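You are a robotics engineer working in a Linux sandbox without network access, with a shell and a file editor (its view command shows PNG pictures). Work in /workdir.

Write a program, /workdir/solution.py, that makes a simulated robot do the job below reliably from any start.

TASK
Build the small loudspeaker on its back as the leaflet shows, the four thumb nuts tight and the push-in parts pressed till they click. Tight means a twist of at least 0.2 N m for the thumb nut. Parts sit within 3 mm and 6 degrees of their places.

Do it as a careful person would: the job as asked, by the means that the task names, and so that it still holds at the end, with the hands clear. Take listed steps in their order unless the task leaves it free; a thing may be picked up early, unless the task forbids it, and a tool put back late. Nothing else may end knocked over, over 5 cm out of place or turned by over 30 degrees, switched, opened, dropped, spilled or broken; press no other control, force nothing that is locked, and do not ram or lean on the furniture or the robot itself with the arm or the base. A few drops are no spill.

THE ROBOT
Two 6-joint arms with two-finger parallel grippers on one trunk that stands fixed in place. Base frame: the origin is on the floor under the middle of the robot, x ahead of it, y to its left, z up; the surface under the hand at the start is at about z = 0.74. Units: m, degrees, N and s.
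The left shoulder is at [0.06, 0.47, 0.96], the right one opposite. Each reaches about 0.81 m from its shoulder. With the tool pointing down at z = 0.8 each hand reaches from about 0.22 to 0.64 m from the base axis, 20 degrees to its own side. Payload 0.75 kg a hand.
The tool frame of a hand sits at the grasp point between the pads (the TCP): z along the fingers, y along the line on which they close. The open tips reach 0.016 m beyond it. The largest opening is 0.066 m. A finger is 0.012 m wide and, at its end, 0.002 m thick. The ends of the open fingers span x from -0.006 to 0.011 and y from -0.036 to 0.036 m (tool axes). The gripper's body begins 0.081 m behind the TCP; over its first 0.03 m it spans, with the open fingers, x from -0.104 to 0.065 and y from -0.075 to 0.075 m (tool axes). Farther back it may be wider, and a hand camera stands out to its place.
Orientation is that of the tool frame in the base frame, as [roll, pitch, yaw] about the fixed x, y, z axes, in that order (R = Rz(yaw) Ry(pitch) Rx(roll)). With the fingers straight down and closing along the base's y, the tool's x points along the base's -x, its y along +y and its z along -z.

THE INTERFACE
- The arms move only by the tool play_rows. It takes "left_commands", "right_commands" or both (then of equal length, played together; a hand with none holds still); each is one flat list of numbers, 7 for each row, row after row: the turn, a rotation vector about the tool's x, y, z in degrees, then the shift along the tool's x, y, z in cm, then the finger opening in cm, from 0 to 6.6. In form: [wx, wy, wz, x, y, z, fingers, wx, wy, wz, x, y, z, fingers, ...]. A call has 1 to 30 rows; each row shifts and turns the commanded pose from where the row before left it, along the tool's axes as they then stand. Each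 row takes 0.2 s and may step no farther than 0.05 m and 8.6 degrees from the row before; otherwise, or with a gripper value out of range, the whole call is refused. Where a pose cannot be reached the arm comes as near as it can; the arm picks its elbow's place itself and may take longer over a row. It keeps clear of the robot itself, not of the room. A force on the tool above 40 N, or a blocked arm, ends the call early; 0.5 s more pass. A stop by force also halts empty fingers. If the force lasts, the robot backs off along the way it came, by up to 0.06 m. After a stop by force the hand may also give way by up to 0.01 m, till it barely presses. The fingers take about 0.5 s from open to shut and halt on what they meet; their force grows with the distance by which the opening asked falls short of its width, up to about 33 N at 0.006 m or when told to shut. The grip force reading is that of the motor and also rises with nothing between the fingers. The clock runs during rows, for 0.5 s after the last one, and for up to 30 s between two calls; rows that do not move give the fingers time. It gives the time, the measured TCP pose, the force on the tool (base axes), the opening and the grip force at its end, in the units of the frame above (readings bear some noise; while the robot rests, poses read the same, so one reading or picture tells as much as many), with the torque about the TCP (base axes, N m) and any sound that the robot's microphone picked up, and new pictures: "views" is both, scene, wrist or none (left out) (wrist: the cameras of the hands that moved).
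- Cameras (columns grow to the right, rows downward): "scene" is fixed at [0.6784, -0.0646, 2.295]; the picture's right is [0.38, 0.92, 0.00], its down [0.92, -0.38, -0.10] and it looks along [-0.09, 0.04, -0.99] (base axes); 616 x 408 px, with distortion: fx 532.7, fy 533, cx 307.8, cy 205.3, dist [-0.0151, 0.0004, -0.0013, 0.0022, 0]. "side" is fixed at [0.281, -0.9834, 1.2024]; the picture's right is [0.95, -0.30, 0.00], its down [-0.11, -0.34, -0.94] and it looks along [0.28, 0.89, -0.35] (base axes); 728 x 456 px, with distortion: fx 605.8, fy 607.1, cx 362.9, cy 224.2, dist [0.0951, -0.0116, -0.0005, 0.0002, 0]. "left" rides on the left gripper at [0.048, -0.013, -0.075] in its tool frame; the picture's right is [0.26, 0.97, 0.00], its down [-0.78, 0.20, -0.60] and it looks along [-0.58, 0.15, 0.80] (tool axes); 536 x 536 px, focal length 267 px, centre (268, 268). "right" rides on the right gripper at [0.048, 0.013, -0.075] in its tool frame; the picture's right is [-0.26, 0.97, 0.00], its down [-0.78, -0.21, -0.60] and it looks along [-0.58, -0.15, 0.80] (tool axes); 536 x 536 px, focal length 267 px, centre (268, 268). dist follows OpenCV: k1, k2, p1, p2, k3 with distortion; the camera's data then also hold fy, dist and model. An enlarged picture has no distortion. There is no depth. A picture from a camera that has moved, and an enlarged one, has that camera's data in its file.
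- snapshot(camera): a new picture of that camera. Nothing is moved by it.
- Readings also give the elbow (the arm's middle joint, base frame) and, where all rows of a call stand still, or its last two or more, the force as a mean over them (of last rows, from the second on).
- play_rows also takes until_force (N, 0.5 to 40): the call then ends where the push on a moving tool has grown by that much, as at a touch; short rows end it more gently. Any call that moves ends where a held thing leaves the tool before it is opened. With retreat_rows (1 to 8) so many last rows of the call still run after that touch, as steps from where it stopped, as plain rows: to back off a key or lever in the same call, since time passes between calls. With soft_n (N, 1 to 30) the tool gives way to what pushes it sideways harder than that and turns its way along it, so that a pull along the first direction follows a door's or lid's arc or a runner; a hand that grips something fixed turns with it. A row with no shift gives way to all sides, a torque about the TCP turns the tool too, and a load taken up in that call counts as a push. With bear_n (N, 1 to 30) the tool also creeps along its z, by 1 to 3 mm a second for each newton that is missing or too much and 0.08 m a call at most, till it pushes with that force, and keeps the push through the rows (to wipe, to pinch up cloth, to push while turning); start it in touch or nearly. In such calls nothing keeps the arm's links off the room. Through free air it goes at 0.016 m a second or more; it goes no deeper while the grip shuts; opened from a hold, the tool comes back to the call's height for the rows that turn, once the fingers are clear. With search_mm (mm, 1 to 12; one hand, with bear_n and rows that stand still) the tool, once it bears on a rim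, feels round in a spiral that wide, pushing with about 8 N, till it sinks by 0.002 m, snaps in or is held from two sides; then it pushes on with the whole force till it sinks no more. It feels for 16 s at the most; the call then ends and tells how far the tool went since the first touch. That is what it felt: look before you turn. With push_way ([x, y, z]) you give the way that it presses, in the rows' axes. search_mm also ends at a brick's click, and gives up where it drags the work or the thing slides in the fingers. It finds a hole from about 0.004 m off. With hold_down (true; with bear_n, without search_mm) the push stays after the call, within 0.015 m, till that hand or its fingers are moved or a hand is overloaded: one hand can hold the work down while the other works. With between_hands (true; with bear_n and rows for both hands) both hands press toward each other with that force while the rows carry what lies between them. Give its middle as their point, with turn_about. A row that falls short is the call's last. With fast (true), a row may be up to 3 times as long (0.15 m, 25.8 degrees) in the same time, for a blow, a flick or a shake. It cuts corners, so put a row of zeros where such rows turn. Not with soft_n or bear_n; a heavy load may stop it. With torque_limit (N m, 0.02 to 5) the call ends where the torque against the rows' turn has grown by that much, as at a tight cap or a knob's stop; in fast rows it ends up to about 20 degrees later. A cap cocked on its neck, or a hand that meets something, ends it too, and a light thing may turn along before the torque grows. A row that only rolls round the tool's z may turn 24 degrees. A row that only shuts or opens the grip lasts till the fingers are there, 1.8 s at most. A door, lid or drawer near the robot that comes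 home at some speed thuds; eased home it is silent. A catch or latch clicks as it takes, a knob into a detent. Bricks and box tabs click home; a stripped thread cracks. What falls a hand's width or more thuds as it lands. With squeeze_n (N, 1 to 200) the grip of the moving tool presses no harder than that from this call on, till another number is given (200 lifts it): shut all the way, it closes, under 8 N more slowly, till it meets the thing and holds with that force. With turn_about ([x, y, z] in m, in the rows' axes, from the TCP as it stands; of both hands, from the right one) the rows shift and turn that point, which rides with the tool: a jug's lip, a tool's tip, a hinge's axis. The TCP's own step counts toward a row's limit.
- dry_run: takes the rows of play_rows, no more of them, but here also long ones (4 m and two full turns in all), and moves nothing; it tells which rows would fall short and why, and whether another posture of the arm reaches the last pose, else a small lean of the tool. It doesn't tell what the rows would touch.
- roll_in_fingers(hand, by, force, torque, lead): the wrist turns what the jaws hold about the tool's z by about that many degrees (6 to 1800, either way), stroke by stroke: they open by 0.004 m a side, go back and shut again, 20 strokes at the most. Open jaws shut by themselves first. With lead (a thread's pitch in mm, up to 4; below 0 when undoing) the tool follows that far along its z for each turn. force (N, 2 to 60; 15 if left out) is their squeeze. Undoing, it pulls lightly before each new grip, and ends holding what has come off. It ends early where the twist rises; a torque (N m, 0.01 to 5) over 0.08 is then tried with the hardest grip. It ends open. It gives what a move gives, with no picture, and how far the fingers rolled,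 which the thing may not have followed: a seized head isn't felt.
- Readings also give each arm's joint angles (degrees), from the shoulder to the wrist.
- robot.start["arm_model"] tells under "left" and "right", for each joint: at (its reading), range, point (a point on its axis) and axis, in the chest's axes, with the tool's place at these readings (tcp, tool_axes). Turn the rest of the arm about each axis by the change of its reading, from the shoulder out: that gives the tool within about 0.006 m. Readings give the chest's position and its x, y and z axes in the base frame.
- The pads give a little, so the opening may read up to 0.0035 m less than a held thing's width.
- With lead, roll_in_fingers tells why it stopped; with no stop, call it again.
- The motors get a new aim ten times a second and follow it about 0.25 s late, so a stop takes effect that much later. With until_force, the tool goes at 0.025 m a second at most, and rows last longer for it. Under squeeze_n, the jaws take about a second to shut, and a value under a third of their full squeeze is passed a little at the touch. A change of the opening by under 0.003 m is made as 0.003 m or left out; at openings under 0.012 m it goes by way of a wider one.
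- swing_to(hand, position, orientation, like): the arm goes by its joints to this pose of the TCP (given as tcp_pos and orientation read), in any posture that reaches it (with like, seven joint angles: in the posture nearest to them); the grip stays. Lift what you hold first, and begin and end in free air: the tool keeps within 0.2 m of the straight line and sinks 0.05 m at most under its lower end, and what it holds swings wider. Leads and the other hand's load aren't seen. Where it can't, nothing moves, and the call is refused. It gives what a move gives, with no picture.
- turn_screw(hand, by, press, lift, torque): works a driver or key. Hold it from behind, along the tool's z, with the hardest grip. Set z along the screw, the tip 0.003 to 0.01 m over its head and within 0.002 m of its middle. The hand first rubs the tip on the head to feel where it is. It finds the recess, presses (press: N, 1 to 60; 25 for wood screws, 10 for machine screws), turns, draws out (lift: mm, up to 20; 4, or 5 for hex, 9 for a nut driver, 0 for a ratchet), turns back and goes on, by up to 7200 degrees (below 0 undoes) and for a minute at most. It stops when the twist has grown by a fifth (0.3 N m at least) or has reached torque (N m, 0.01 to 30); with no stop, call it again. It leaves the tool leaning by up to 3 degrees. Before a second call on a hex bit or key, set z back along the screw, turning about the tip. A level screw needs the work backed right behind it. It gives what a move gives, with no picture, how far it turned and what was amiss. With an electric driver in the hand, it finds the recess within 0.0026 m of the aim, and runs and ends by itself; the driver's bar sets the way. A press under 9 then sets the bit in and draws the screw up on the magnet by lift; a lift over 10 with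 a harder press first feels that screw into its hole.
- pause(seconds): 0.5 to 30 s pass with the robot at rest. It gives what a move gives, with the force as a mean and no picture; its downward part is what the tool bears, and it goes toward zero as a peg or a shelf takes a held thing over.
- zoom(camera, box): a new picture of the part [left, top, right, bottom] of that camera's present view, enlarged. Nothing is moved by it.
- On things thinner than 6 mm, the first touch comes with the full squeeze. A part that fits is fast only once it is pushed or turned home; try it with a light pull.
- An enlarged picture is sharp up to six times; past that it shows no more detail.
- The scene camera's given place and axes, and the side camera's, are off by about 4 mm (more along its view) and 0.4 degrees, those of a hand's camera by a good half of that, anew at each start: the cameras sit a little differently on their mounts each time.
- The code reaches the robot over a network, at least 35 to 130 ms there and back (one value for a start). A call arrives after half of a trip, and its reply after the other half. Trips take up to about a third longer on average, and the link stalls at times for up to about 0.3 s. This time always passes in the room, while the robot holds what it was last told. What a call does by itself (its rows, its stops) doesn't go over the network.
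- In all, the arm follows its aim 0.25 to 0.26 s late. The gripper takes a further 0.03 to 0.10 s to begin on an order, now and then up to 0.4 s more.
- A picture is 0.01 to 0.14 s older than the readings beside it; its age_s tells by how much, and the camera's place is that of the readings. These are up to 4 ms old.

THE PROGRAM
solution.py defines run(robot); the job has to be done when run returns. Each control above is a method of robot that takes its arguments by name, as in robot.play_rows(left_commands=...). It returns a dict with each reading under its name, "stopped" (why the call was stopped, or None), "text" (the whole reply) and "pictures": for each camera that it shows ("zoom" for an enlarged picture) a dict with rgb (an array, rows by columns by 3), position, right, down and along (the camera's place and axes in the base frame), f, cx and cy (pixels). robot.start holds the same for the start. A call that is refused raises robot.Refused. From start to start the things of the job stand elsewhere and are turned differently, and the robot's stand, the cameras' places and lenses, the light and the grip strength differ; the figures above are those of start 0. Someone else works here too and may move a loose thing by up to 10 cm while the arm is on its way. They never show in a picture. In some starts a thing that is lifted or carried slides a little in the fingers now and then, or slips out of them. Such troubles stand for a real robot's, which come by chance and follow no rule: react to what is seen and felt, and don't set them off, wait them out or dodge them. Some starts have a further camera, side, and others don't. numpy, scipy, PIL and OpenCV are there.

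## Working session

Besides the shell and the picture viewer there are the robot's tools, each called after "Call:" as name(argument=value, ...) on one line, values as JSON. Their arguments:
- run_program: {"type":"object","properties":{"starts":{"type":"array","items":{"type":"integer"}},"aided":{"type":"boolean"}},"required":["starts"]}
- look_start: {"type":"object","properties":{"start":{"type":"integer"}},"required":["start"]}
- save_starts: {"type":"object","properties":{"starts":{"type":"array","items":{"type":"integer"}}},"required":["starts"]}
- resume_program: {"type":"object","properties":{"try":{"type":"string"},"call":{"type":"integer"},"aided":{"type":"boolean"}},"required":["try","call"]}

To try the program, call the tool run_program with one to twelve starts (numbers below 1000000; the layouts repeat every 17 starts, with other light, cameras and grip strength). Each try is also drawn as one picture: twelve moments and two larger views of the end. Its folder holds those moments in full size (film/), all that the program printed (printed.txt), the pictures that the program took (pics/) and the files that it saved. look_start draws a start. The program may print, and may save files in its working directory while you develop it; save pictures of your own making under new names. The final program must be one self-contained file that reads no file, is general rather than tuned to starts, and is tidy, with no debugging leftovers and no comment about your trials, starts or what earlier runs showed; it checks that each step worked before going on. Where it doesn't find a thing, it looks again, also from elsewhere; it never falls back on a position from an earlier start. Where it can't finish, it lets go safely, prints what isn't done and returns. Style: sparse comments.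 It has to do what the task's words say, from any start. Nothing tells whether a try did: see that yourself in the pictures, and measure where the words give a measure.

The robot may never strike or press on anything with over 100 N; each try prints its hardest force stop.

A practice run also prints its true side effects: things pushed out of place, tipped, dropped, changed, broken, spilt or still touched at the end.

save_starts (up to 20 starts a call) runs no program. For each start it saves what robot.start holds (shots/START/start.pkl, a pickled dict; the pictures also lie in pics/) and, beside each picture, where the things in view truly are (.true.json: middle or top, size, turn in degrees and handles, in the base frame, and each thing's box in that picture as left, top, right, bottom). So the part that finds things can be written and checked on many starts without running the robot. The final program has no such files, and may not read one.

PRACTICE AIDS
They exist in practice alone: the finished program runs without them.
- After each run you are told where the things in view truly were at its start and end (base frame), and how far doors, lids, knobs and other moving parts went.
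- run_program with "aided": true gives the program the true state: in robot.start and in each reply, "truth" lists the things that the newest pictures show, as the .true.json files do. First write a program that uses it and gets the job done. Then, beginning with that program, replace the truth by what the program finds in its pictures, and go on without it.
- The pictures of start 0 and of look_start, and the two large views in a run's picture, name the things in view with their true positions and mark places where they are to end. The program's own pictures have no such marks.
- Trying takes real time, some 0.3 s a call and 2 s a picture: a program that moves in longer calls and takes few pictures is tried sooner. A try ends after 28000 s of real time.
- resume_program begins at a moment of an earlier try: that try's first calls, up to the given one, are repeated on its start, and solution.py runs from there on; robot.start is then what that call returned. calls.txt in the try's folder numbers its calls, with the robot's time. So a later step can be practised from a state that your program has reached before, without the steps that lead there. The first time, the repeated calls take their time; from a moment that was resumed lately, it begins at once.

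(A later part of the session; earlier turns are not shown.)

```bash
cd /workdir && cat src/a_geom.py src/b_shape.py src/c_parts.py
```

```text
"""Builds the small loudspeaker: board, damping blocks, baffle, thumb nuts, drivers, vents, knob."""
import itertools
import re

import cv2
import numpy as np
from scipy.linalg import block_diag
from scipy.optimize import linprog
from scipy.spatial import ConvexHull
from scipy.spatial.transform import Rotation

MM = 0.001
DEG = np.pi / 180
TABLE = 0.74
STAND = (0.19, 0.83)  # the front and the top of the robot's stand
EX, EY, EZ = np.eye(3)
DOWN = np.diag([-1.0, 1.0, -1.0])
HANDS = ("left", "right")


class Trouble(Exception):
    """A step did not work out."""


class Stopped(Trouble):
    """A move ended early."""


# ---------------------------------------------------------------- geometry

def norm(v):
    return float(np.linalg.norm(v))


def unit(v):
    return v / (np.linalg.norm(v, axis=-1, keepdims=True) + 1e-12)


def wrap(a, period=2 * np.pi):
    return (a + period / 2) % period - period / 2


def turn(v):
    return cv2.Rodrigues(np.asarray(v, float))[0]


def turn_of(R):
    return Rotation.from_matrix(R).as_rotvec()


def pose(p=(0, 0, 0), R=np.eye(3)):
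    T = np.eye(4)
    T[:3, :3], T[:3, 3] = R, p
    return T


def flat_pose(x, y, z, yaw=0.0):
    return pose((x, y, z), turn(EZ * yaw))


def inv(T):
    return pose(-T[:3, :3].T @ T[:3, 3], T[:3, :3].T)


def apply(T, X):
    return np.asarray(X) @ T[:3, :3].T + T[:3, 3]


def nudged(T, x):
    """T shifted by x[:3] and turned about its own origin by x[3:], both along the outer axes."""
    return pose(T[:3, 3] + x[:3], turn(x[3:]) @ T[:3, :3])


def shifted(T, d):
    return pose(T[:3, 3] + d, T[:3, :3])


def offset(T, base):
    return np.r_[T[:3, 3] - base[:3, 3], turn_of(T[:3, :3] @ base[:3, :3].T)]


def bearing(v):
    return float(np.arctan2(v[1], v[0]))


def level(angle):
    return np.array([np.cos(angle), np.sin(angle), 0.0])


def angle_between(a, b):
    return float(np.arccos(np.clip(unit(a) @ unit(b), -1, 1)))


def turn_onto(a, b):
    return turn(unit(np.cross(a, b)) * angle_between(a, b))


def outline_of(points):
    return cv2.convexHull(np.float32(points[:, :2]))[:, 0]


def skew(v):
    return np.array([[0, -v[2], v[1]], [v[2], 0, -v[0]], [-v[1], v[0], 0]])


def carry(lever):
    """Turns a nudge about one point into the same nudge about a point that lies lever away."""
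    return np.block([[np.eye(3), -skew(lever)], [np.zeros((3, 3)), np.eye(3)]])


def both(R):
    return np.kron(np.eye(2), R)


def spread(*sigmas):
    """Covariance of a pose from three sigmas in mm and three in degrees."""
    return np.diag(np.square(np.array(sigmas) * [MM, MM, MM, DEG, DEG, DEG]))

# ---------------------------------------------------------------- shapes

class Shape:
    """Boxes (with holes along z), wedges and bodies turned about z, given in mm."""

    def __init__(self):
        self.boxes, self.holes, self.cones, self.wedges, self.lines, self.rings = [], [], [], [], [], []

    def box(self, centre, size, z, colour, holes=()):
        lo = np.r_[np.subtract(centre, np.divide(size, 2)), z[0]] * MM
        hi = np.r_[np.add(centre, np.divide(size, 2)), z[1]] * MM
        self.boxes.append(np.r_[lo, hi, colour])
        for a, b in itertools.combinations(itertools.product((0, 1), repeat=3), 2):
            if np.abs(np.subtract(a, b)).sum() == 1:
                self.lines.append(np.r_[np.where(a, hi, lo), np.where(b, hi, lo)])
        for x, y, r in holes:
            self.holes.append((len(self.boxes) - 1, x * MM, y * MM, r * MM))
            self.rings += [np.array([x, y, h, r]) * MM for h in z]
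        return self

    def lathe(self, centre, *profile):
        """profile: (radius, height, colour of the stretch that follows), from the foot up and inward."""
        for (r0, z0, colour), (r1, z1, _) in zip(profile, profile[1:]):
            z1 = z1 + 0.02 * (z0 == z1)
            self.cones.append(np.r_[np.array([*centre, r0, z0, r1, z1]) * MM, colour])
        self.rings += [np.array([*centre, z, r]) * MM for r, z, _ in profile if r > 0]
        return self

    def wedge(self, *sections):
        """A black convex body through rectangles (z, x range, y range); the first stretch has edges."""
        corners = np.array([[(x, y, z) for x in xs for y in ys] for z, xs, ys in sections]) * MM
        self.wedges.append(np.unique(ConvexHull(corners.reshape(-1, 3)).equations.round(7), axis=0))
        tip, back = corners[:2]
        self.lines += [np.r_[a, b] for a, b in zip([*tip, *tip], [*back, *tip[[1, 3, 0, 2]]])]
        return self

    def distance(self, X):
        """Distance from points to the shape, with its holes filled and its cones widened to cylinders."""
        gaps = [np.abs(X - (b[:3] + b[3:6]) / 2) - (b[3:6] - b[:3]) / 2 for b in self.boxes]
        gaps += [np.c_[np.hypot(*(X[:, :2] - c[:2]).T) - max(c[2], c[4]),
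                       np.abs(X[:, 2] - (c[3] + c[5]) / 2) - abs(c[5] - c[3]) / 2] for c in self.cones]
        return min((np.linalg.norm(np.maximum(g, 0), axis=1) + np.minimum(g.max(1), 0)).min() for g in gaps)

    def cast(self, eye, rays):
        """Depth, colour and normal of the first surface along each ray."""
        n = np.arange(len(rays))
        depth, colour, normal = np.full(len(n), np.inf), np.zeros((len(n), 3)), np.zeros((len(n), 3))
        rays = np.where(np.abs(rays) < 1e-9, 1e-9, rays)
        if self.boxes:
            B = np.array(self.boxes)
            a, b = (B[:, :3] - eye) / rays[:, None], (B[:, 3:6] - eye) / rays[:, None]
            near = np.minimum(a, b)
            enter, leave, face = near.max(2), np.maximum(a, b).min(2), near.argmax(2)
            for k, x, y, r in self.holes:
                o, d = eye[:2] - (x, y), rays[:, :2]
                qa, qb = (d * d).sum(1), d @ o
                root = np.sqrt(np.maximum(qb * qb - qa * (o @ o - r * r), 0))
                inside = ((-qb - root) / qa < enter[:, k]) & (enter[:, k] < (-qb + root) / qa)
                enter[inside, k], face[inside, k] = ((-qb + root) / qa)[inside], 0
            enter[(enter > leave) | (enter < 0)] = np.inf
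            k = enter.argmin(1)
            depth, colour, normal = enter[n, k], B[k, 6:], -np.eye(3)[face[n, k]] * np.sign(rays)
        if self.cones:
            C = np.array(self.cones)
            slope = (C[:, 4] - C[:, 2]) / (C[:, 5] - C[:, 3])
            o, r, dr = eye[:2] - C[:, :2], C[:, 2] + slope * (eye[2] - C[:, 3]), rays[:, 2:] * slope
            qa, qb = (rays[:, :2] ** 2).sum(1)[:, None] - dr * dr, rays[:, :2] @ o.T - r * dr
            disc = qb * qb - qa * ((o * o).sum(1) - r * r)
            t = (np.array([-1, 1])[:, None, None] * np.sqrt(np.abs(disc)) - qb) / qa
            along = (eye[2] + t * rays[:, 2:] - C[:, 3]) / (C[:, 5] - C[:, 3])
            t = np.where((disc > 0) & (along >= 0) & (along <= 1) & (t > 0), t, np.inf).min(0)
            k = t.argmin(1)
            hit = t[n, k] < depth
            k, t = k[hit], t[n, k][hit]
            out = unit(np.c_[unit(o[k] + t[:, None] * rays[hit, :2]), -slope[k]])
            depth[hit], colour[hit] = t, C[k, 6:]
            normal[hit] = -out * np.sign((out * rays[hit]).sum(1))[:, None]
        for planes in self.wedges:
            speed = rays @ planes[:, :3].T + 1e-12
            t = -(planes[:, :3] @ eye + planes[:, 3]) / speed
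            enter, leave = np.where(speed < 0, t, -np.inf).max(1), np.where(speed < 0, np.inf, t).min(1)
            hit = (enter < leave) & (enter > 0) & (enter < depth)
            depth[hit], colour[hit], normal[hit] = enter[hit], BLACK, 0
        return depth, colour, normal

    def outline(self, eye, pitch):
        """Points and tangents on all edges and silhouettes; pitch(points) gives their spacing."""
        lines = list(self.lines)
        for x, y, r0, z0, r1, z1, *_ in self.cones:
            to = eye[:2] - (x, y)
            cos = (r0 + (r1 - r0) / (z1 - z0) * (eye[2] - z0)) / (norm(to) + 1e-9)
            for side in (-1, 1) if abs(cos) < 1 else ():
                d = level(bearing(to) + side * np.arccos(cos))
                lines.append(np.r_[(x, y, z0) + r0 * d, (x, y, z1) + r1 * d])
        points, tangents = [], []
        for line in lines:
            a, b = line[:3], line[3:]
            n = int(norm(b - a) / pitch((a + b) / 2))
            points.append(a + (np.arange(n)[:, None] + 0.5) / max(n, 1) * (b - a))
            tangents.append(np.tile(unit(b - a), (n, 1)))
        for ring in self.rings:
            a = np.linspace(0, 2 * np.pi, max(8, int(2 * np.pi * ring[3] / pitch(ring[:3]))), endpoint=False)
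            points.append(ring[:3] + ring[3] * np.c_[np.cos(a), np.sin(a), 0 * a])
            tangents.append(np.c_[-np.sin(a), np.cos(a), 0 * a])
        return np.vstack(points), np.vstack(tangents)

WOOD, PLY, WALNUT, SLATE = (185, 140, 85), (175, 132, 80), (85, 58, 48), (72, 70, 75)
STEEL, BRASS, SHADED, COPPER, RED = (215, 210, 200), (205, 145, 25), (90, 62, 20), (150, 70, 25), (185, 52, 38)
GREEN, YELLOW, WHITE, FOAM = (55, 110, 62), (220, 170, 45), (225, 208, 185), (165, 150, 132)
BLACK, DARK, CONE, ALLOY, MIRROR = (55, 51, 49), (22, 20, 17), (138, 143, 124), (190, 182, 170), (170, 135, 88)
CORNERS = list(itertools.product((-1, 1), repeat=2))
STUDS = [(114 * i, 64 * j) for i, j in CORNERS]
RIM, FACE = 72, 84


def cabinet_shape():
    s = Shape().box((0, 0), (237, 137), (0, 10.3), PLY)
    for k in (-1, 1):
        s.box((0, 74.2 * k), (260, 11.6), (0, RIM), WALNUT).box((124.2 * k, 0), (11.6, 136.8), (0, RIM), WALNUT)
        s.box((28.5 * k - 50, 0), (3.5, 98.5), (10.3, 15.8), PLY)
    for k in (-1, 0, 1):
        s.box((-50, 47.5 * k), (53.5, 3.5), (10.3, 15.8), PLY)
    for i, j in CORNERS:
        s.box((111.4 * i, 61.4 * j), (14, 14), (10.3, 71.6), PLY)
        s.lathe((114 * i, 64 * j), (2.4, 71.6, STEEL), (2.4, 90, STEEL), (0, 91, None))
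        s.lathe((72 + 28 * i, 19.3 * j), (4.5, 10.3, WHITE), (4.5, 17, WHITE), (0, 17, None))
        if j < 0:
            s.lathe((72 + 28 * i, -19.3), (2.2, 17, WHITE), (2.2, 24.4, WHITE), (0, 24.4, None))
    return s


def covered_shape():
    """The cabinet as it looks under the baffle: of one colour with the baffle's sides, and dark within."""
    s = Shape().box((0, 0), (260, 160), (0, RIM - 0.1), SLATE).box((0, 0), (236, 136), (RIM - 1, RIM), DARK)
    for stud in STUDS:
        s.lathe(stud, (2.4, 71.6, STEEL), (2.4, 90, STEEL), (0, 91, None))
    return s


SHAPES = {
    "cabinet": cabinet_shape(),
    "covered": covered_shape(),
    "baffle": Shape()
    .box((0, 0), (260, 160), (0, 12), SLATE,
         [(x, y, 3.6) for x, y in STUDS] + [(-50, 0, 45.1), (58, 0, 18.7), (30, 50, 13.5), (30, -50, 13.5)])
    .lathe((108, 0), (4.8, 12, STEEL), (4.8, 14.2, STEEL), (2.4, 14.2, STEEL), (2.4, 24, STEEL), (0, 24, None)),
    "board": Shape()
    .box((0, 0), (72, 55), (0, 2.5), GREEN, [(28, -19, 3), (-28, -19, 3)])
    .box((27, 9), (7.9, 24), (2.5, 9.4), WHITE)
    .lathe((-27, 12), (5.4, 2.5, YELLOW), (5.4, 14.3, YELLOW), (0, 14.3, None))
    .lathe((0, 0), (16, 2.5, BLACK), (16, 4.7, BLACK), (14.7, 4.7, COPPER), (14.7, 23, BLACK), (16, 23, BLACK),
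           (16, 25, BLACK), (0, 25, None)),
    "block": Shape().box((0, 0), (49.4, 40.4), (0, 23.7), FOAM),
    "nut": Shape().lathe((0, 0), (9, 0, SHADED), (9, 4.5, SHADED), (13.05, 4.5, BRASS), (12.8, 14, BRASS),
                         (3.25, 14, BLACK), (3.25, 0, None)),
    "woofer": Shape().lathe((0, 0), (30, 0, BLACK), (30, 14, BLACK), (44, 44.5, BLACK), (54, 44.5, BLACK),
                            (54, 48.5, BLACK), (41, 48.5, DARK), (34.1, 46.3, CONE), (10.8, 40, COPPER),
                            (10.8, 61, COPPER), (7, 68, COPPER), (0, 71, None)),
    "tweeter": Shape().lathe((0, 0), (18.2, 0, MIRROR), (18.2, 30, ALLOY), (24.7, 30, ALLOY), (24.7, 30.5, ALLOY),
                             (22.5, 32, ALLOY), (10.6, 27, BLACK), (0, 28.7, None)),
    "vent": Shape().lathe((0, 0), (10, 0, RED), (11.9, 0, RED), (13.1, 1.8, RED), (13.1, 42.3, RED), (17, 42.3, RED),
                          (17, 51.4, RED), (13.9, 51.4, (90, 20, 12)), (10, 0, None)),
    "knob": Shape().lathe((0, 0), (8.6, 0, (95, 78, 60)), (7.9, 10.9, WHITE), (7.6, 19, WHITE), (0, 19, None)),
}


def fingers_shape(gap, whole=True):
    s = Shape()
    for k in (-1, 1):
        tip, middle, knee, root = ((z, xs, k * (gap / 2 / MM + np.array(ys))) for z, xs, ys in FINGER)
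        s.wedge(tip, middle)
        if whole:
            s.wedge(middle, knee).wedge(knee, root)
    return s


FINGER = [(15.2, (-1, 8.6), (0, 2.3)), (-20, (-13.6, 15.8), (3.4, 17.3)), (-44, (-22, 24), (5.3, 29)),
          (-81, (-25, 29), (7, 33))]
GLOSSY = ("block", "nut", "tweeter", "knob")
CLOUDS = {kind: np.vstack([shape.outline(EZ, lambda _: 0.015)[0], np.reshape(shape.lines, (-1, 3))])
          for kind, shape in SHAPES.items()}
BODY = np.array([p for xs, ys, zs in [((-25, 0, 30), range(-75, 76, 15), (-81,)),
                                      ((45, 65), (-25, -8, 8, 25), (-66, -85, -105)),
                                      ((-45, -65, -88, -110), (-24, 0, 24), (-100, -125))]
                 for p in itertools.product(xs, ys, zs)]) * MM
FINGER_CLOUD = fingers_shape(0).outline(EZ, lambda _: 0.009)[0]


def hand_cloud(gap):
    return np.vstack([BODY, FINGER_CLOUD + np.sign(FINGER_CLOUD[:, 1:2] + 1e-9) * EY * gap / 2])


class Grip:
    """Where the pads meet a part (mm) and the heading along which they close (None: any; AXIAL: along z).

    A grip with a penalty serves only to move the part nearer, not to fit it. At full stretch the fingers may
    lean (degrees), come in askew (degrees) and stop short of the point (mm).
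    """

    def __init__(self, point, heading, width, squeeze=200, penalty=0.0, spare=20, lean=53, skews=(), short=4):
        self.point, self.heading, self.width = np.array(point) * MM, heading, width * MM
        self.opening, self.squeeze, self.penalty = min(width + spare, 66) * MM, squeeze, penalty
        self.lean, self.skews, self.short = lean * DEG, np.radians([0, *skews, *(-a for a in skews)]), short * MM


AXIAL = "axial"
PAD, TIP = np.array([3, 0, 8.5]) * MM, np.array([3, 0, 15.2]) * MM
GRIPS = {
    "cabinet": [*(Grip((x, 74.2 * k, 56), 90, 11.6, spare=26, lean=30) for x in (-70, 0, 70) for k in (-1, 1)),
                *(Grip((124.2 * k, 0, 56), 0, 11.6, spare=26, lean=30) for k in (-1, 1))],
    "board": [*(Grip((0, 0, 16), heading, 29.4) for heading in (90, 70, 110)), Grip((0, 0, 24), None, 32, 25, 0.7)],
    "block": [Grip((0, 0, 18.5), 0, 49.4, 20, skews=(14,), short=10),
              Grip((0, 0, 15), 90, 40.4, 20, 0.1, spare=26, skews=(18, 34), short=12)],
    "baffle": [Grip((17.2, 0, 7), 0, 44.2, spare=16, lean=21),
               *(Grip((3.3, 33.3 * k, 7), 32 * k, 35.8, 200, 1, spare=12, lean=21) for k in (-1, 1)),
               *(Grip((-50, 62.5 * k, 7), 90, 35, 200, 2) for k in (-1, 1)),
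               *(Grip((30, 71.7 * k, 7), 90, 16.5, 200, 2.2, spare=12, lean=29) for k in (-1, 1)),
               Grip((103.4, 0, 7), 0, 53.3, 200, 2.4, lean=36), Grip((-112.5, 0, 7), 0, 35, 200, 2.6)],
    "nut": [Grip((0, 0, 10), None, 26, 25)],
    "woofer": [Grip((0, 0, 53), None, 21.6)],
    "tweeter": [Grip((0, 0, 30), None, 50)],
    "vent": [Grip((0, 0, 51), None, 34)],
    "knob": [Grip((0, 0, 14), None, 16.2)],
}
GRIPS_LYING = {
    "vent": [Grip((0, 0, 47), None, 34), Grip((0, 0, 27), None, 26.2, 25, 1.5, skews=(22, 36)),
             Grip((0, 0, 25.7), AXIAL, 51.4, 25, 2)],
    "nut": [Grip((0, 0, 10.5), None, 25, skews=(15,)), Grip((0, 0, 7), AXIAL, 14, 25, 1, skews=(15,))],
    "knob": [Grip((0, 0, 10), None, 16.2, skews=(22,)), Grip((0, 0, 9.5), AXIAL, 19, 25, 1, skews=(18,))],
}
# In the leaflet's order: where each part's foot goes, in the cabinet's frame (mm).
SEATS = [("board", (72, 0, 17)), ("block", (-50, -23.75, 10.3)), ("block", (-50, 23.75, 10.3)),
         ("baffle", (0, 0, RIM)), *(("nut", (*STUDS[k], FACE)) for k in (0, 3, 1, 2)),
         ("tweeter", (58, 0, FACE - 21.5)), ("woofer", (-50, 0, FACE - 44.5)),
         ("vent", (30, -50, FACE - 42.3)), ("vent", (30, 50, FACE - 42.3)), ("knob", (108, 0, FACE + 2.2))]
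# Height of each part's foot when it first meets the work (mm).
FIRST_TOUCH = {"board": 24.4, "block": 15.8, "baffle": 91, "nut": 91, "tweeter": FACE, "woofer": FACE - 36,
               "vent": FACE, "knob": RIM + 24}
WEIGHT = {"baffle": 3.7, "woofer": 7.0}
# The parts that click in: height of the face that the fingertips may press on, and their opening for it (mm).
PUSH_IN = {"board": (25, 0), "tweeter": (31.5, 42), "woofer": (70, 0), "vent": (51.4, 28.5), "knob": (19, 0)}
# Degrees by which a part is turned to and fro to find its seat.
TWIST = {"board": 4, "block": 4, "baffle": 1.5}
# Degrees by which a seated part may seem to lean.
SLANT = {"board": 3.5, "block": 4.5, "baffle": 2.8}
# The wrist's range for a stroke on a nut, how far a nut surely runs free and how far in all (degrees).
STROKE, FREE_RUN, THREAD = 157, 1800, 2180


class Part:
    """A part and its pose; one that is in or on the cabinet also has a seat, its pose in the cabinet's frame."""

    def __init__(self, kind, T, seat=None):
        self.kind, self.pose, self.shape, self.cloud = kind, T, SHAPES[kind], CLOUDS[kind]
        self.seat, self.fitted, self.visited = seat, False, []

    @property
    def place(self):
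        return self.pose[:3, 3]

    @property
    def upright(self):
        return self.pose[2, 2] > 0.7

    @property
    def round(self):
        return not self.shape.boxes

    @property
    def slant(self):
        return SLANT.get(self.kind, 9) * DEG

    @property
    def footprint(self):
        return outline_of(apply(self.pose, self.cloud))

    def begun(self, seat):
        """Whether it is the baffle on its studs, a nut on its stud or a push-in part in its hole."""
        if self.seat is None or self.kind == "block":
            return False
        miss, rim = self.miss(self.seat, pose(seat)), FIRST_TOUCH[self.kind] * MM - seat[2]
        height = rim + 0.002 if self.kind == "nut" else rim - 0.002 if self.kind in PUSH_IN else 0.002
        return norm(miss[:2]) < 0.003 and miss[2] < height and norm(miss[3:5]) < 1.2 * self.slant

    def miss(self, T, place):
        """How far a pose is off a place, at the part's top, which is seen best."""
        top = pose(EZ * GRIPS[self.kind][0].point[2])
        return offset(T @ top, place @ top)
```

```bash
cd /workdir && cat src/d_view.py src/e_kin.py; sed -n 280,320p src/j_job.py
```

```text
# ---------------------------------------------------------------- seeing

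class View:
    """A picture with the pose of its camera (x right, y down, z along)."""

    def __init__(self, picture, camera=None):
        self.rgb = picture["rgb"].astype(np.float32)
        self.f, self.centre = float(picture["f"]), np.array([picture["cx"], picture["cy"]]) - 0.5
        self.size = np.array(self.rgb.shape[1::-1])
        self.camera = camera_pose(picture) if camera is None else camera
        self.arm, self.fingers = None, []
        self.key = picture.get('position'), picture.get('age_s'), picture['cx']  #D

    def project(self, X):
        q = (np.asarray(X) - self.camera[:3, 3]) @ self.camera[:3, :3]
        return q[..., :2] / np.maximum(q[..., 2:], 1e-3) * self.f + self.centre, q[..., 2]

    def rays(self, uv):
        return np.c_[(uv - self.centre) / self.f, np.ones(len(uv))] @ self.camera[:3, :3].T

    def on_plane(self, uv, z):
        rays = self.rays(np.reshape(uv, (-1, 2)))
        return self.camera[:3, 3] + rays * (z - self.camera[2, 3]) / np.minimum(rays[:, 2:], -1e-3)

    def inside(self, uv, margin=3):
        return ((uv > margin) & (uv < self.size - 1 - margin)).all(-1)

    def render(self, uv, bodies):
        """Depth, expected colour and index of the body (-1: none) seen at these pixels."""
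        rays = self.rays(uv)
        depth, colour, owner = np.full(len(uv), np.inf), np.tile(np.float64(WOOD), (len(uv), 1)), np.full(len(uv), -1)
        for k, (shape, T) in enumerate(bodies):
            d, c, n = shape.cast(apply(inv(T), self.camera[:3, 3]), rays @ T[:3, :3])
            hit = d < depth
            depth[hit], owner[hit] = d[hit], k
            colour[hit] = c[hit] * (0.6 + 0.4 * np.clip(n[hit] @ T[2, :3], 0, 1))[:, None]
        depth[(owner < 0) & (self.on_plane(uv, TABLE)[:, 0] < STAND[0])] = 0  # edges against the stand don't count
        return depth, colour, owner

    def edges(self, shape, T, others=(), pitch=4.0):
        """The visible edges of a shape: points in its frame, normals in the picture, expected colour steps."""
        eye = apply(inv(T), self.camera[:3, 3])
        P, tangent = shape.outline(eye, lambda p: pitch * norm(p - eye) / self.f)
        uv, z = self.project(apply(T, P))
        along = self.project(apply(T, P + 1e-4 * tangent))[0] - uv
        keep = self.inside(uv) & (z > 0.02) & (np.linalg.norm(along, axis=1) * z / self.f > 2e-5)
        P, uv, z, normal = P[keep], uv[keep], z[keep], unit(along[keep])[:, ::-1] * (1, -1)
        probes = np.vstack([uv + k * normal for k in (-0.15, 0.15, -1.2, 1.2)])
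        depth, colour, owner = (a.reshape(4, len(P), *a.shape[1:])
                                for a in self.render(probes, [(shape, T), *others, *self.fingers]))
        slack = np.maximum(1.5 * MM, 2.5 * z / self.f)
        close, far = colour[1] - colour[0], colour[3] - colour[2]
        strength = np.linalg.norm(far, axis=1) / np.linalg.norm(colour[2] + colour[3], axis=1) * 2
        keep = ((depth[:2].min(0) > z - slack) & (owner[:2] == 0).any(0) & (strength > 0.15)
                & ((owner[2:] <= 0) | (depth[2:] > z - slack)).all(0) & ((close * far).sum(1) > 0.3 * (far * far).sum(1)))
        # Foam, white and bright metal may be darker or lighter than anything but black, the baffle than anything but wood.
        known = (colour[2:].max(2).min(0) < 60) | all(shape is not SHAPES[kind] for kind in GLOSSY)
        known &= (colour[2:].max((0, 2)) > 100) | (shape is not SHAPES["baffle"])
        return P[keep], normal[keep], (unit(far) * known[:, None])[keep]

    def response(self, uv, normal, step, reach, blur):
        """How well the picture matches the expected colour steps, along each normal."""
        s = np.arange(-reach - 1.0, reach + 1.1, 0.5)
        image = cv2.GaussianBlur(self.rgb, (0, 0), blur)
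        profile = 0
        for side in (-1.2, 0, 1.2):
            at = (uv + side * normal[:, ::-1] * (1, -1))[:, None] + s[:, None] * normal[:, None]
            profile = profile + cv2.remap(image, at.astype(np.float32), None, cv2.INTER_LINEAR,
                                          borderMode=cv2.BORDER_REPLICATE) / 3
        change = profile[:, 4:] - profile[:, :-4]
        size = np.linalg.norm(change, axis=2)
        agree = np.where(step.any(1)[:, None], np.einsum("nsc,nc->ns", change, step) / (size + 1e-6), 0.7)
        mean = unit(profile[:, 4:] + profile[:, :-4])
        hue = np.linalg.norm(change - mean * (change * mean).sum(2, keepdims=True), axis=2)
        return s[2:-2], size * np.clip(agree + 0.1, 0, 1) + hue, np.linalg.norm(profile[:, 2:-2], axis=2)

    def candidates(self, uv, normal, step, reach, blur):
        """For each edge point the few best places along its normal, and how distinct they are (0 to 1)."""
        s, score, bright = self.response(uv, normal, step, reach, blur)
        a, b, c = score[:, :-2], score[:, 1:-1], score[:, 2:]
        peak = np.where((b >= a) & (b > c), b / (bright[:, 1:-1] * 0.06 + 6) * max(1, blur), 0)
        rows, best = np.arange(len(uv))[:, None], np.argsort(-peak, axis=1)[:, :4]
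        fine = 0.25 * (a - c) / np.minimum(a - 2 * b + c, -1e-6)
        peak = peak[rows, best]
        return (s[1:-1] + np.clip(fine, -0.25, 0.25))[rows, best], np.clip(peak - 0.45, 0, None) / (peak + 0.3)

    def jacobian(self, X, origin, normal):
        """Change of the edges' places along their normals with a nudge of the body."""
        q = (X - self.camera[:3, 3]) @ self.camera[:3, :3]
        g = (np.c_[normal, -(normal * q[:, :2]).sum(1) / q[:, 2]] * self.f / q[:, 2:]) @ self.camera[:3, :3].T
        return np.c_[g, np.cross(X - origin, g)]

    def coarse(self, shape, T, others, reach):
        """Slides a shape across the picture, by up to reach pixels, to where its edges match best."""
        P, normal, step = self.edges(shape, T, others)
        if len(P) < 8:
            return T, 0.0
        pick = np.linspace(0, len(P) - 1, min(len(P), 150)).astype(int)
        (uv, z), normal, step = self.project(apply(T, P[pick])), normal[pick], step[pick]
        grid = float(np.clip(np.ptp(uv, axis=0).max() / 45, 1, 4))
        image = cv2.GaussianBlur(self.rgb, (0, 0), 0.8 * grid)
        scale = (np.linalg.norm(image, axis=2, keepdims=True) * 0.06 + 6) / grid * 4
        gx, gy = (cv2.Sobel(image, -1, dx, 1 - dx) / scale for dx in (1, 0))
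        s = np.arange(-(reach // grid), reach // grid + 1) * grid
        shifts = np.stack(np.meshgrid(s, s), -1).reshape(-1, 2)
        shifts = shifts[np.linalg.norm(shifts, axis=1) <= reach]
        at = (uv[None] + shifts[:, None]).astype(np.float32)
        known = step.any(1)
        step = np.where(known[:, None], step, (0.8, 0.5, 0.2))
        ax, ay = ((cv2.remap(g, at, None, cv2.INTER_LINEAR) * step).sum(2) for g in (gx, gy))
        across = ax * normal[:, 0] + ay * normal[:, 1]
        across = np.where(known, across, np.abs(across))
        score = (np.clip(across, 0, None) ** 3 / (np.hypot(ax, ay) ** 3 + 0.8 * np.hypot(ax, ay) ** 2 + 0.05)).mean(1)
        k = np.argmax(score * (1 - 0.15 * (shifts ** 2).sum(1) / reach ** 2))
        return shifted(T, self.camera[:3, :2] @ shifts[k] * np.median(z) / self.f), float(score[k])

    def fit(self, shape, prior, cov, others=(), start=None, reach=8):
        """Fits a shape's edges to the picture, given a prior pose and its covariance."""
        T = prior if start is None else start
        firm = np.linalg.inv(cov)
        for reach in [r for r in (16, 8, 4) if r <= reach] + [2.5, 2]:
            P, normal, step = self.edges(shape, T, others)
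            if len(P) < 8:
                return Fit(prior, np.zeros((6, 6)), 0.0, 0)
            seen = self.project(apply(T, P))[0]
            places, distinct = self.candidates(seen, normal, step, int(reach + 1), max(0.7, reach / 8))
            for width in np.geomspace(reach * 0.7, max(reach * 0.25, 0.7), 5):
                X = apply(T, P)
                miss = places - ((self.project(X)[0] - seen) * normal).sum(1)[:, None]
                vote = distinct / (1 + (miss / width) ** 2) ** 2
                rows, k = np.arange(len(P)), vote.argmax(1)
                miss, J = miss[rows, k], self.jacobian(X, T[:3, 3], normal)
                weight = vote[rows, k] / (width ** 2 + len(P) / 150)
                info = (J.T * weight) @ J
                T = nudged(T, np.linalg.solve(info + firm, J.T @ (weight * miss) - firm @ offset(T, prior)))
        good = np.clip(2.5 * distinct, 0, 1) * (np.abs(places - (places[rows, k] - miss)[:, None]) < 1.2)
        return Fit(T, info, float(good.max(1).mean()), len(P))

    def find(self, shape, prior, cov, others=(), least=0.6):
        """Like fit, but searches as widely as the covariance asks."""
        reach = 3 * np.sqrt(np.linalg.eigvalsh(cov[:3, :3])[-1]) * self.f / norm(prior[:3, 3] - self.camera[:3, 3])
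        fit = self.fit(shape, prior, cov, others) if reach < 12 else Fit(prior, None, 0.0, 0)
        if fit.quality < max(least, 0.8):
            twist, size = min(np.sqrt(cov[5, 5]), 15 * DEG), np.abs(shape.boxes)[:, :6].max() if shape.boxes else 0.03
            steps = int(twist * max(size, 0.06) / 0.0035 + 0.6) if shape.boxes or prior[2, 2] < 0.9 else 0
            starts = [self.coarse(shape, nudged(prior, np.r_[0, 0, 0, 0, 0, a]), others, np.clip(reach, 15, 90))
                      for a in np.linspace(-2 * twist, 2 * twist, 2 * steps + 1) * (steps > 0)]
            for start, _ in sorted(starts, key=lambda s: -s[1])[:2]:
                fit = max(fit, self.fit(shape, prior, cov, others, start), key=lambda f: f.quality)
        log_fit(self, shape, prior, fit, others)  #D
        return fit


class Fit:
    def __init__(self, T, info, quality, count):
        self.pose, self.info, self.quality, self.count = T, info, quality, count


def camera_pose(picture):
    axes = np.array([picture["right"], picture["down"], picture["along"]], float).T
    return pose(picture["position"], Rotation.from_matrix(axes).as_matrix())


# ---------------------------------------------------------------- arm kinematics

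SHOULDER = {"left": np.array([0.06, 0.47, 0.96]), "right": np.array([0.06, -0.47, 0.96])}
UPPER, FORE, WRIST = np.array([0.06, 0.0, 0.3]), 0.3, 0.1997
AXES = (EZ, EY, EY, EX, EY, EX)
HAND_AXES = np.array([[0.0, 0, 1], [0, 1, 0], [-1, 0, 0]])
LIMITS = np.radians([[-150, -60, -60, -100, 10, -166], [150, 69.4, 70, 100, 120, 166]])


def forward(side, q):
    """Tool pose and its Jacobian for joint angles q (the elbow reads 0 at a right angle)."""
    p, R, points, axes = SHOULDER[side], np.eye(3), [], []
    for angle, axis, link in zip(q, AXES, (0 * EX, UPPER, FORE * EX, 0 * EX, WRIST * EX, 0 * EX)):
        points.append(p)
        axes.append(R @ axis)
        R = R @ turn(axis * angle)
        p = p + R @ link
    return pose(p, R @ HAND_AXES), np.c_[np.cross(axes, p - np.array(points)), axes].T


def inverse(side, T):
    """Joint angles for a tool pose, with the arm stretched toward it if it is too far."""
    w = T[:3, 3] - WRIST * T[:3, 2] - SHOULDER[side]
    upper, far = norm(UPPER), norm(w)
    lift = np.arccos(np.clip((upper ** 2 + far ** 2 - FORE ** 2) / (2 * upper * far), -1, 1))
    bend = np.arccos(np.clip((far ** 2 - upper ** 2 - FORE ** 2) / (2 * upper * FORE), -1, 1))
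    slope = np.arctan2(w[2], norm(w[:2])) + lift
    heading, shoulder = bearing(w), np.arctan2(UPPER[2], UPPER[0]) - slope
    M = (turn(EZ * heading) @ turn(EY * (bend - slope))).T @ T[:3, :3] @ HAND_AXES.T
    return np.array([heading, shoulder, bend - slope - shoulder, np.arctan2(M[1, 0], -M[2, 0]),
                     np.arccos(np.clip(M[0, 0], -1, 1)), np.arctan2(M[0, 1], M[0, 2])])

        self.put_down(grasp.arm, rest)
        part.visited.append(part.place)

    def clear_hands(self):
        """Sets back whatever a hand still holds, and lifts the hands."""
        for arm in self.arms:
            if arm.load and (arm.load is self.cabinet or arm.load.seat is not None or arm.snags > 1):
                self.let_go(arm)
            elif arm.load:
                arm.snags += 1
                arm.rise(0.03)
                self.put_down(arm, arm.origin)
            elif not arm.parked:
                arm.set_fingers(max(arm.opening, arm.gap + 0.012))
                arm.rise(0.03)

    def haul(self, grasp, way):
        """Draws the cabinet along. Its wall lags askew in the fingers, by an angle that their opening tells."""
        arm, cabinet = grasp.arm, self.cabinet
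        self.take(cabinet, grasp)
        first, shut = arm.command @ inv(arm.aim(way[0] @ grasp.tool)), arm.gap
        arm.play(*((first @ arm.aim(T @ grasp.tool), 0.012) for T in way[1:]))
        for k in range(4):
            pads, lag = apply(arm.pose, PAD), -np.sign(arm.twist) * np.arctan((arm.gap - shut) / 0.016)
            arm.hold = inv(arm.pose) @ flat_pose(*pads, lag) @ shifted(arm.pose @ arm.taken, -pads)
            T = way[-1] @ inv(arm.hold)
            miss = offset(T, arm.pose) * (1, 1, 0, 0, 0, 1)
            log("LAG", lag / DEG, *mmdeg(miss))  #D
            if k == 3 or norm(miss[:2]) + 0.1 * abs(miss[5]) < 0.005 or abs(lag) > 30 * DEG or arm.strain(T) == np.inf:
                break
            arm.play((nudged(arm.command, miss), 0.008))
        self.let_go(arm)
        cabinet.pose = self.calibration.work = flat_pose(*cabinet.place[:2], TABLE, bearing(cabinet.pose[:3, 0]))
        self.calibration.loosen(12, 6)
        if not self.see_work(self.view_from(arm, cabinet.place, 0.21)):
            raise Trouble("the cabinet is not where it was")

    def move_cabinet(self):
        """Draws the cabinet over the table to where both hands reach it."""
        cabinet, bench = self.cabinet, self.bench
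        for hauls in range(6):
```

```bash
cd /workdir && cat src/f_arm.py src/z_debug.py
```

```text
# ---------------------------------------------------------------- moving the arms

STILL = [0] * 6


class Arm:
    """One arm. Its methods take and give true poses; the errors of its readings are in offsets and mount."""

    # Every descent starts with the joints set off like this, so that their friction always acts the same way.
    PRELOAD = np.radians([0.6, 0, -2.2, 1.2, 2.2, 1.5])
    # How far the command leads the joints while they rise or the wrist rolls; the shoulder's is per metre of reach.
    RISING, ROLLING = np.radians([0, -5.6, -0.7, 0, 0.25, 0]), np.radians([0, -3.3, -0.55, 0, 0.1, 0])
    GIVE = np.radians([0, 0.42, 0.4, 0, 0.8, 0])  # of each joint, per N m

    def __init__(self, robot, side, sounds):
        self.robot, self.side, self.shoulder, self.sounds = robot, side, SHOULDER[side], sounds
        self.opening, self.parked, self.snags = 0.066, False, 0
        self.load = self.lost = self.hold = self.taken = self.grasp = self.origin = None
        self.hear(robot.start)
        self.command = self.reading
        self.mount = inv(self.reading) @ camera_pose(robot.start["pictures"][side])
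        self.stated_mount = self.mount  #D
        self.offsets, self.lead = np.zeros(6), np.radians([-0.1, -0.3, 0.1, -0.1, -0.3, -0.2])

    def hear(self, reply):
        """Takes in a reply; tells whether the call ended early."""
        turned = Rotation.from_euler("xyz", reply[self.side + "_orientation"], degrees=True)
        self.reading = pose(reply[self.side + "_tcp_pos"], turned.as_matrix())
        self.gap, self.twist = reply[self.side + "_finger_gap"], -reply[self.side + "_ft_torque"][2]
        self.sounds += re.findall("click|snap|pop", " ".join(re.findall("heard.*", reply["text"].lower())))
        log_call(self, reply)  #D
        stopped = bool(reply["stopped"]) or "now the measured one" in reply["text"]
        if stopped:
            self.command = self.reading
        if self.load and self.opening == 0 and self.gap < self.grasp.grip.width - 0.009:
            self.load, self.lost = None, self.load
            self.lost.pose = self.pose @ self.hold
            raise Trouble(f"the {self.lost.kind} slipped out of the fingers")
        return stopped

    @property
    def pose(self):
        return forward(self.side, inverse(self.side, self.reading) + self.offsets)[0]

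    @property
    def weight(self):
        return WEIGHT.get(self.load.kind, 0) if self.load else 0

    def joints(self, T):
        return inverse(self.side, T) - self.offsets

    def sag(self, q):
        return self.GIVE * forward(self.side, q)[1][2] * self.weight

    def radius(self, p):
        return np.linalg.norm((p - self.shoulder)[..., :2], axis=-1)

    def strain(self, T, weight=0):
        """How awkward a tool pose is for this arm; infinite where it is out of range."""
        q = self.joints(T)
        if (q < LIMITS[0]).any() or (q > LIMITS[1]).any() or self.radius(T[:3, 3] - WRIST * T[:3, 2]) < 0.25:
            return np.inf
        q = q / DEG
        stretch = (min(0, q[2] + 35) / 35) ** 2 + weight * (min(0, q[2] + 25) / 60) ** 2
        return stretch + max(0, q[1] - 67.5) + max(0, 16 - q[4]) / 6 + (q[3] / 90) ** 2 + (max(0, abs(q[5]) - 110) / 100) ** 2

    def drawn_in(self, T):
        """The pose itself, or one nearer to the shoulder where it is too far."""
        w = T[:3, 3] - WRIST * T[:3, 2] - self.shoulder
        excess = norm(w[:2]) - np.sqrt((0.596 - 0.002 * self.weight) ** 2 - w[2] ** 2)
        return shifted(T, -level(bearing(w)) * max(excess, 0))

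    def rows_to(self, goal, step):
        spin, shift = turn_of(self.command[:3, :3].T @ goal[:3, :3]), goal[:3, 3] - self.command[:3, 3]
        n = int(max(norm(shift) / step, norm(spin) / min(8 * DEG, 5 * step))) + 1
        rows = [[*spin / n / DEG, *shift / n * 100 @ self.command[:3, :3] @ turn(spin * k / n)] for k in range(n)]
        self.command = goal
        return rows

    def pace(self):
        """The longest row: far out and under load, the drag of faster joints reads as a large force."""
        return 0.006 if self.weight and self.radius(self.command[:3, 3]) > 0.62 else 0.05

    def play(self, *legs):
        """Moves the commanded pose through legs of (pose, metres a row)."""
        rows = [row for goal, step in legs for row in self.rows_to(goal, min(step, self.pace()))]
        for first in range(0, len(rows), 30):
            if self.send(rows[first:first + 30]):
                raise Stopped(f"the {self.side} arm was stopped")

    def send(self, rows, **options):
        flat = [float(x) for row in rows for x in (*row, self.opening * 100)]
        return self.hear(self.robot.play_rows(**{self.side + "_commands": flat}, **options))

    def set_fingers(self, opening, squeeze=200):
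        self.opening = float(np.clip(opening, 0, 0.066))
        self.send([STILL], squeeze_n=squeeze)

    def aim(self, T, lead=None):
        """The command that brings the tool to a pose, by default at the end of a descent."""
        q = self.joints(T)
        lead = self.lead if lead is None else lead * (1, self.radius(T[:3, 3]), 1, 1, 1, 1)
        return forward(self.side, q + lead + self.sag(q))[0]

    def swing(self, T, lead=np.zeros(6)):
        """Goes to a pose by the joints; slowly where the robot refuses that or stops on the way."""
        goal, height, self.parked = self.aim(T, lead), max(self.pose[2, 3], T[2, 3]), False
        try:
            if self.swing_joints(goal):
                log("SWING STOPPED")  #D
                self.rise(height - self.pose[2, 3])
                self.creep(goal)
                self.swing_joints(goal)
        except self.robot.Refused:
            log("REFUSED", (inverse(self.side, self.command) / DEG).round(0), (inverse(self.side, goal) / DEG).round(0), self.command[:3, 3], goal[:3, 3])  #D
            self.creep(goal)
        log("swing", *mmdeg(offset(self.pose, T)), "lead", lead[1] / DEG, "r", self.radius(T[:3, 3]))  #D

    def swing_joints(self, goal):
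        sign = -1 if self.side == "left" else 1
        like = np.insert(inverse(self.side, goal) / DEG * (sign, 1, 1, sign, 1, sign) + (0, 0, 90, 0, 0, 0), 2, 0)
        angles = Rotation.from_matrix(goal[:3, :3]).as_euler("xyz", degrees=True)
        reply = self.robot.swing_to(hand=self.side, position=goal[:3, 3].tolist(), orientation=angles.tolist(),
                                    like=like.tolist())
        self.command = goal
        return self.hear(reply)

    def creep(self, goal):
        way = np.linspace(inverse(self.side, self.command), inverse(self.side, goal), 9)
        self.play(*((forward(self.side, q)[0], 0.02) for q in way[1:]))

    def rise(self, height):
        """Lifts the tool straight up; the first leg only takes up the joints' friction."""
        if height > 0.002:
            here, step = self.pose, 0.012 if self.weight else 0.02
            top = self.drawn_in(shifted(here, EZ * (height + 0.003)))
            self.play((self.aim(here, self.RISING), 0.03), (self.aim(top, self.RISING), step))
            missing = top[2, 3] - self.pose[2, 3]
            log("rise", *mmdeg(offset(self.pose, top)))  #D
            if missing > 0.007:
                self.play((self.drawn_in(shifted(self.command, EZ * missing)), step))

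    def unstretch(self):
        """Slides a heavy load inward where the arm is too far out to lift it."""
        here = self.pose
        excess = max(self.radius(here[:3, 3]) - 0.68 + 0.007 * self.weight, 0.03 * (self.joints(here)[2] < -47 * DEG))
        if self.weight and excess > 0.005:
            inward = -level(bearing(here[:3, 3] - self.shoulder))
            self.play((self.aim(shifted(here, inward * excess), self.RISING / 2), 0.004))

    def descend(self, T, run=0.015, learning=0.8):
        """Comes down to a pose from above, and learns by how much the joints trail."""
        goal, height = self.aim(T), run + 0.09 * self.radius(T[:3, 3]) ** 2 + 0.003 * self.weight
        top = forward(self.side, inverse(self.side, self.drawn_in(shifted(goal, EZ * height))) + self.PRELOAD)[0]
        self.play((top, 0.03), (shifted(goal, EZ * 0.014), 0.012), (goal, 0.006))
        miss, q = offset(self.pose, T), inverse(self.side, self.reading)
        trail = np.clip(inverse(self.side, self.command) - q - self.sag(q), -3 * DEG, 3 * DEG)
        self.lead = self.lead + learning * (trail - self.lead)
        log("descend miss", *mmdeg(miss), "lead", (self.lead / DEG).round(1))  #D
        return miss

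    def pressing(self):
        """The way in which the command has to go for the soft arm to press straight down."""
        return unit(-EZ - 0.28 * level(bearing(self.reading[:3, 3] - self.shoulder)))

    def lower(self, depth, beyond=0.0):
        """Goes straight down toward a touch, and then presses."""
        low = shifted(self.command, -EZ * max(depth, 0))
        try:
            self.play((low, 0.004), (shifted(low, self.pressing() * beyond), 0.004))
        except Stopped:
            self.swing(self.pose)

    def wiggle(self, size, twist):
        """Swivels the hand from the wrist in a widening spiral, turning it to and fro as well."""
        middle, wrist = self.command, pose(-EZ * WRIST)
        swivels = [np.array([size / WRIST * np.cos(k), size / WRIST * np.sin(k), twist * np.sin(0.62 * k)])
                   * (0.4 + 0.6 * k / 20) for k in range(21)]
        self.play(*((middle @ wrist @ pose(R=turn(v)) @ inv(wrist), 0.03) for v in swivels), (middle, 0.03))

    def bear(self, force, rows, **options):
        """Presses with a force, then lets the push off."""
        way = self.pressing()
        self.command = shifted(self.reading, way * force * 0.0015)
        self.send([STILL] * rows, bear_n=force, push_way=(way @ self.reading[:3, :3]).tolist(), **options)
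        self.swing(self.pose)

    @property
    def wrist_angle(self):
        return inverse(self.side, self.reading)[5] / DEG

    def roll(self, angle, step, start=None, about=0.0, **options):
        """Turns the last joint to this angle, about a line between the pads; tells whether the twist ended it."""
        rows = [STILL] + ([] if start is None else self.rows_to(start, 0.04))
        by, axis = angle - inverse(self.side, self.command)[5] / DEG, pose(EX * about)
        n = min(int(max(abs(by) / step, abs(by * DEG * about) / 0.0015)) + 1, 30 - len(rows))
        self.command = self.command @ axis @ flat_pose(0, 0, 0, by * DEG) @ inv(axis)
        return self.send(rows + [[0, 0, by / n, 0, 0, 0]] * n, turn_about=[float(about), 0, 0], **options)

    def upright_at(self, point, angle, about=0.0):
        """The tool pointing down, with its last joint at this angle and the line between its pads through a point."""
        R = turn(EZ * (bearing(point - self.shoulder) - angle * DEG - self.offsets[5])) @ DOWN
        return pose(point - R[:, 0] * about, R)

    def look(self):
        view = View(self.robot.snapshot(camera=self.side)["pictures"][self.side])
        self.place_view(view)
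        return view

    def place_view(self, view):
        view.arm, view.camera, view.fingers = self, self.pose @ self.mount, [(fingers_shape(self.gap), self.pose)]


class Calibration:
    """A Kalman filter over both arms' joint offsets and camera mounts, the scene camera and the work."""

    SLOTS = {"left": (slice(0, 6), slice(6, 12)), "right": (slice(12, 18), slice(18, 24))}
    SCENE, WORK = slice(24, 30), slice(30, 36)

    def __init__(self, arms):
        self.arms, self.scene, self.work = arms, np.zeros(6), np.eye(4)
        arm = [np.diag(np.square(np.radians([1.5, 1, 1, 3, 1.5, 3]))), spread(2, 2, 2.5, 0.25, 0.25, 0.25)]
        self.cov = block_diag(*arm, *arm, spread(4, 4, 8, 0.4, 0.4, 0.4), spread(0, 0, 0.3, 0.05, 0.05, 0))

    def loosen(self, shift, twist):
        self.cov[self.WORK, self.WORK] += spread(shift, shift, 0, 0, 0, twist)

    def sensitivity(self, view, point):
        """How a thing at this point seems to move in a view with each of the errors."""
        H, from_camera = np.zeros((6, len(self.cov))), carry(point - view.camera[:3, 3])
        if view.arm is None:
            H[:, self.SCENE] = -from_camera
        else:
            tool, J = forward(view.arm.side, inverse(view.arm.side, view.arm.pose))
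            joints, mount = self.SLOTS[view.arm.side]
            H[:, joints], H[:, mount] = -carry(point - tool[:3, 3]) @ J, -from_camera @ both(tool[:3, :3])
        return H

    def doubt(self, view, point):
        H = self.sensitivity(view, point)
        return H @ self.cov @ H.T

    def learn(self, view, fit, T, H, S):
        """Corrects the errors by the fit of a thing that was expected at T; gives its pose in the corrected view."""
        gain = self.cov @ H.T
        change = gain @ np.linalg.solve(S, offset(fit.pose, T))
        self.cov += np.diag((0.04 * change) ** 2) - gain @ np.linalg.solve(np.eye(6) + fit.info @ S, fit.info) @ gain.T
        self.cov = (self.cov + self.cov.T) / 2
        seen = inv(view.camera) @ fit.pose
        for arm in self.arms:
            joints, mount = self.SLOTS[arm.side]
            arm.offsets, arm.mount = arm.offsets + change[joints], nudged(arm.mount, change[mount])
        self.scene, self.work = self.scene + change[self.SCENE], nudged(self.work, change[self.WORK])
        if view.arm is None:
            view.camera = nudged(view.camera, change[self.SCENE])
        else:
            view.arm.place_view(view)
            log("offsets", view.arm.side, (view.arm.offsets / DEG).round(1), mmdeg(offset(view.arm.mount, view.arm.stated_mount))[0])  #D
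        return view.camera @ seen

    def see_work(self, view, shape, others, doubts, least):
        """Seeks the work ever farther (mm, degrees) from where it was; a far fit has to be clearly the better one."""
        H = self.sensitivity(view, self.work[:3, 3])
        H[:, self.WORK] = np.eye(6)
        sag = 0.6 * view.arm.weight if view.arm else 0
        S, best = H @ self.cov @ H.T + spread(0.8, 0.8, 0.8 + sag, 0.25, 0.25, 0.25), None
        for shift, twist in doubts:
            if least < 0.82:
                loose = spread(shift, shift, 0, 0, 0, twist)
                fit = view.find(shape, self.work, S + loose, others)
                best = (fit, loose) if fit.quality > least else best
                least = max(least, 0.6, fit.quality + 0.1)
        if best is not None:
            self.cov[self.WORK, self.WORK] += best[1]
            return self.learn(view, best[0], self.work, H, S + best[1])

    def see_fingers(self, views):
        """Finds the camera's mount by the fingers, which alone are dark in all of these views."""
        view, arm = views[-1], views[-1].arm
        view.rgb, view.fingers = np.max([other.rgb for other in views], axis=0), []
        H = self.sensitivity(view, arm.pose[:3, 3])
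        H[:, self.SLOTS[arm.side][0]] = 0
        S = H @ self.cov @ H.T + spread(0.3, 0.2, 0.3, 0.05, 0.05, 0.05)
        fit = view.find(fingers_shape(arm.gap, False), arm.pose, S, (), 0.95)
        if fit.quality > 0.85:
            self.learn(view, fit, arm.pose, H, S)


import pickle, time, base64, traceback
np.set_printoptions(precision=3, suppress=True, linewidth=200)
FITS, CALLS, CAP = [], [0], [1700]
LOG = []
def log(*a):
    LOG.append(' '.join(str(np.round(x, 3) if isinstance(x, (float, np.ndarray)) else x) for x in (CALLS[0], *a)))
def flush():
    open('log.txt', 'w').write('\n'.join(LOG) + '\n'); pickle.dump(FITS, open('fits.pkl', 'wb'))
def register():
    import sys, types
    m = sys.modules['sol'] = types.ModuleType('sol')
    for k, v in list(globals().items()):
        if isinstance(v, type) and v.__module__ == __name__: v.__module__ = 'sol'; setattr(m, k, v)
def resume(robot):
    register()
    if not RESUME: return None
    job = pickle.loads(base64.b64decode(RESUME[1])); CALLS[0] = RESUME[0]; attach(job, robot); return job
def log_fit(view, shape, prior, fit, others):
    name = lambda s: ([k for k, v in SHAPES.items() if v is s] + ['fingers'])[0]
    d = offset(fit.pose, prior)
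    log('fit', len(FITS), name(shape), 'q', round(fit.quality, 2), 'n', fit.count, *mmdeg(d))
    FITS.append(dict(call=CALLS[0], key=view.key, camera=view.camera, kind=name(shape), prior=prior, pose=fit.pose, quality=fit.quality,
                     gap=view.arm.gap if view.arm else None, tool=view.arm.pose if view.arm else None, others=[(name(s), T) for s, T in others]))
KIND = {'speaker cabinet': 'cabinet', 'damping block': 'block', 'speaker baffle': 'baffle', 'crossover board': 'board', 'thumb nut': 'nut', 'woofer': 'woofer', 'tweeter': 'tweeter', 'bass vent': 'vent', 'level knob': 'knob'}
def truepose(t):
    k = KIND[t['name']]; c = np.array(t['centre'])
    if t['tilt'] > 45:
        R = turn(EZ * (t['yaw'] + 180) * DEG) @ turn(EY * t['tilt'] * DEG); return pose(c - R[:, 2] * t['size'][2] / 2, R)
    return flat_pose(c[0], c[1], c[2] - t['size'][2] / 2 if k == 'baffle' else t['foot_top_z'][0], t['yaw'] * DEG)
class Counted:
    def __init__(s, robot): s.robot, s.start, s.Refused, s.truth = robot, robot.start, robot.Refused, robot.start.get('truth')
    def __getattr__(s, n):
        def f(**kw):
            CALLS[0] += 1
            r = getattr(s.robot, n)(**kw)
            if r.get('truth'): s.truth = r['truth']
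            if r.get('time_s', 0) > CAP[0]: raise TimeoutError('overtime')
            return r
        return f
def checkpoint(job, tag):
    robot = job.robot
    for o in (job, *job.arms): o.robot = None
    for p in job.bench.parts + [a.lost for a in job.arms if a.lost]: p.shape = None
    pickle.dump(job, open(f'ck_{CALLS[0]}.pkl', 'wb'))
    attach(job, robot)
    log('CHECKPOINT', tag); flush()
def attach(job, robot):
    for o in (job, *job.arms): o.robot = robot
    for p in job.bench.parts + [a.lost for a in job.arms if a.lost]: p.shape = SHAPES[p.kind]
    if job.anchor is not job.cabinet: job.cabinet.shape = SHAPES['covered']
def truth_of(job, kind, near=None):
    L = [t for t in job.robot.truth or [] if KIND.get(t['name']) == kind]
    if near is not None: L = sorted(L, key=lambda t: norm(t['centre'] - near))[:1]
    for t in L: log('TRUTH', kind, t['centre'], t['yaw'], t['tilt'], t['foot_top_z'])
def mmdeg(d): return [' '.join('%.1f' % x for x in v).join('[]') for v in (d[:3] * 1000, d[3:] / DEG)]
def log_call(arm, r):
    extra = [l for l in r['text'].splitlines() if not l.startswith(('left_', 'right_', 'chest', 'time_s')) or len(l) > 90]
    extra = [l for l in extra if 'joints allow' not in l and l.strip()]
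    log('call', arm.side[0], r['time_s'], (arm.reading[:3, 3] * 1000).round(1), round(arm.gap * 1000, 1), r[arm.side + '_ft_force'], r[arm.side + '_ft_torque'][2], r[arm.side + '_joint angles'][-1], *extra)

def run(robot):
    robot = Counted(robot); t0 = time.process_time()
    job = resume(robot) or Job(robot)
    try:
        try:
            if job.cabinet is None: job.prepare()
            elif job.done == 0: job.persist(job.move_cabinet)
            job.assemble()
        except Trouble as trouble: print(f"Not done ({trouble}): " + ", ".join(kind for kind, _ in SEATS[job.done:]))
        checkpoint(job, 'end')
        job.leave()
    except Exception: log(traceback.format_exc()); print(traceback.format_exc()[-300:])
    print('troubles', sum('TROUBLE' in l for l in LOG), 'cpu', round(time.process_time() - t0))
    flush()
```

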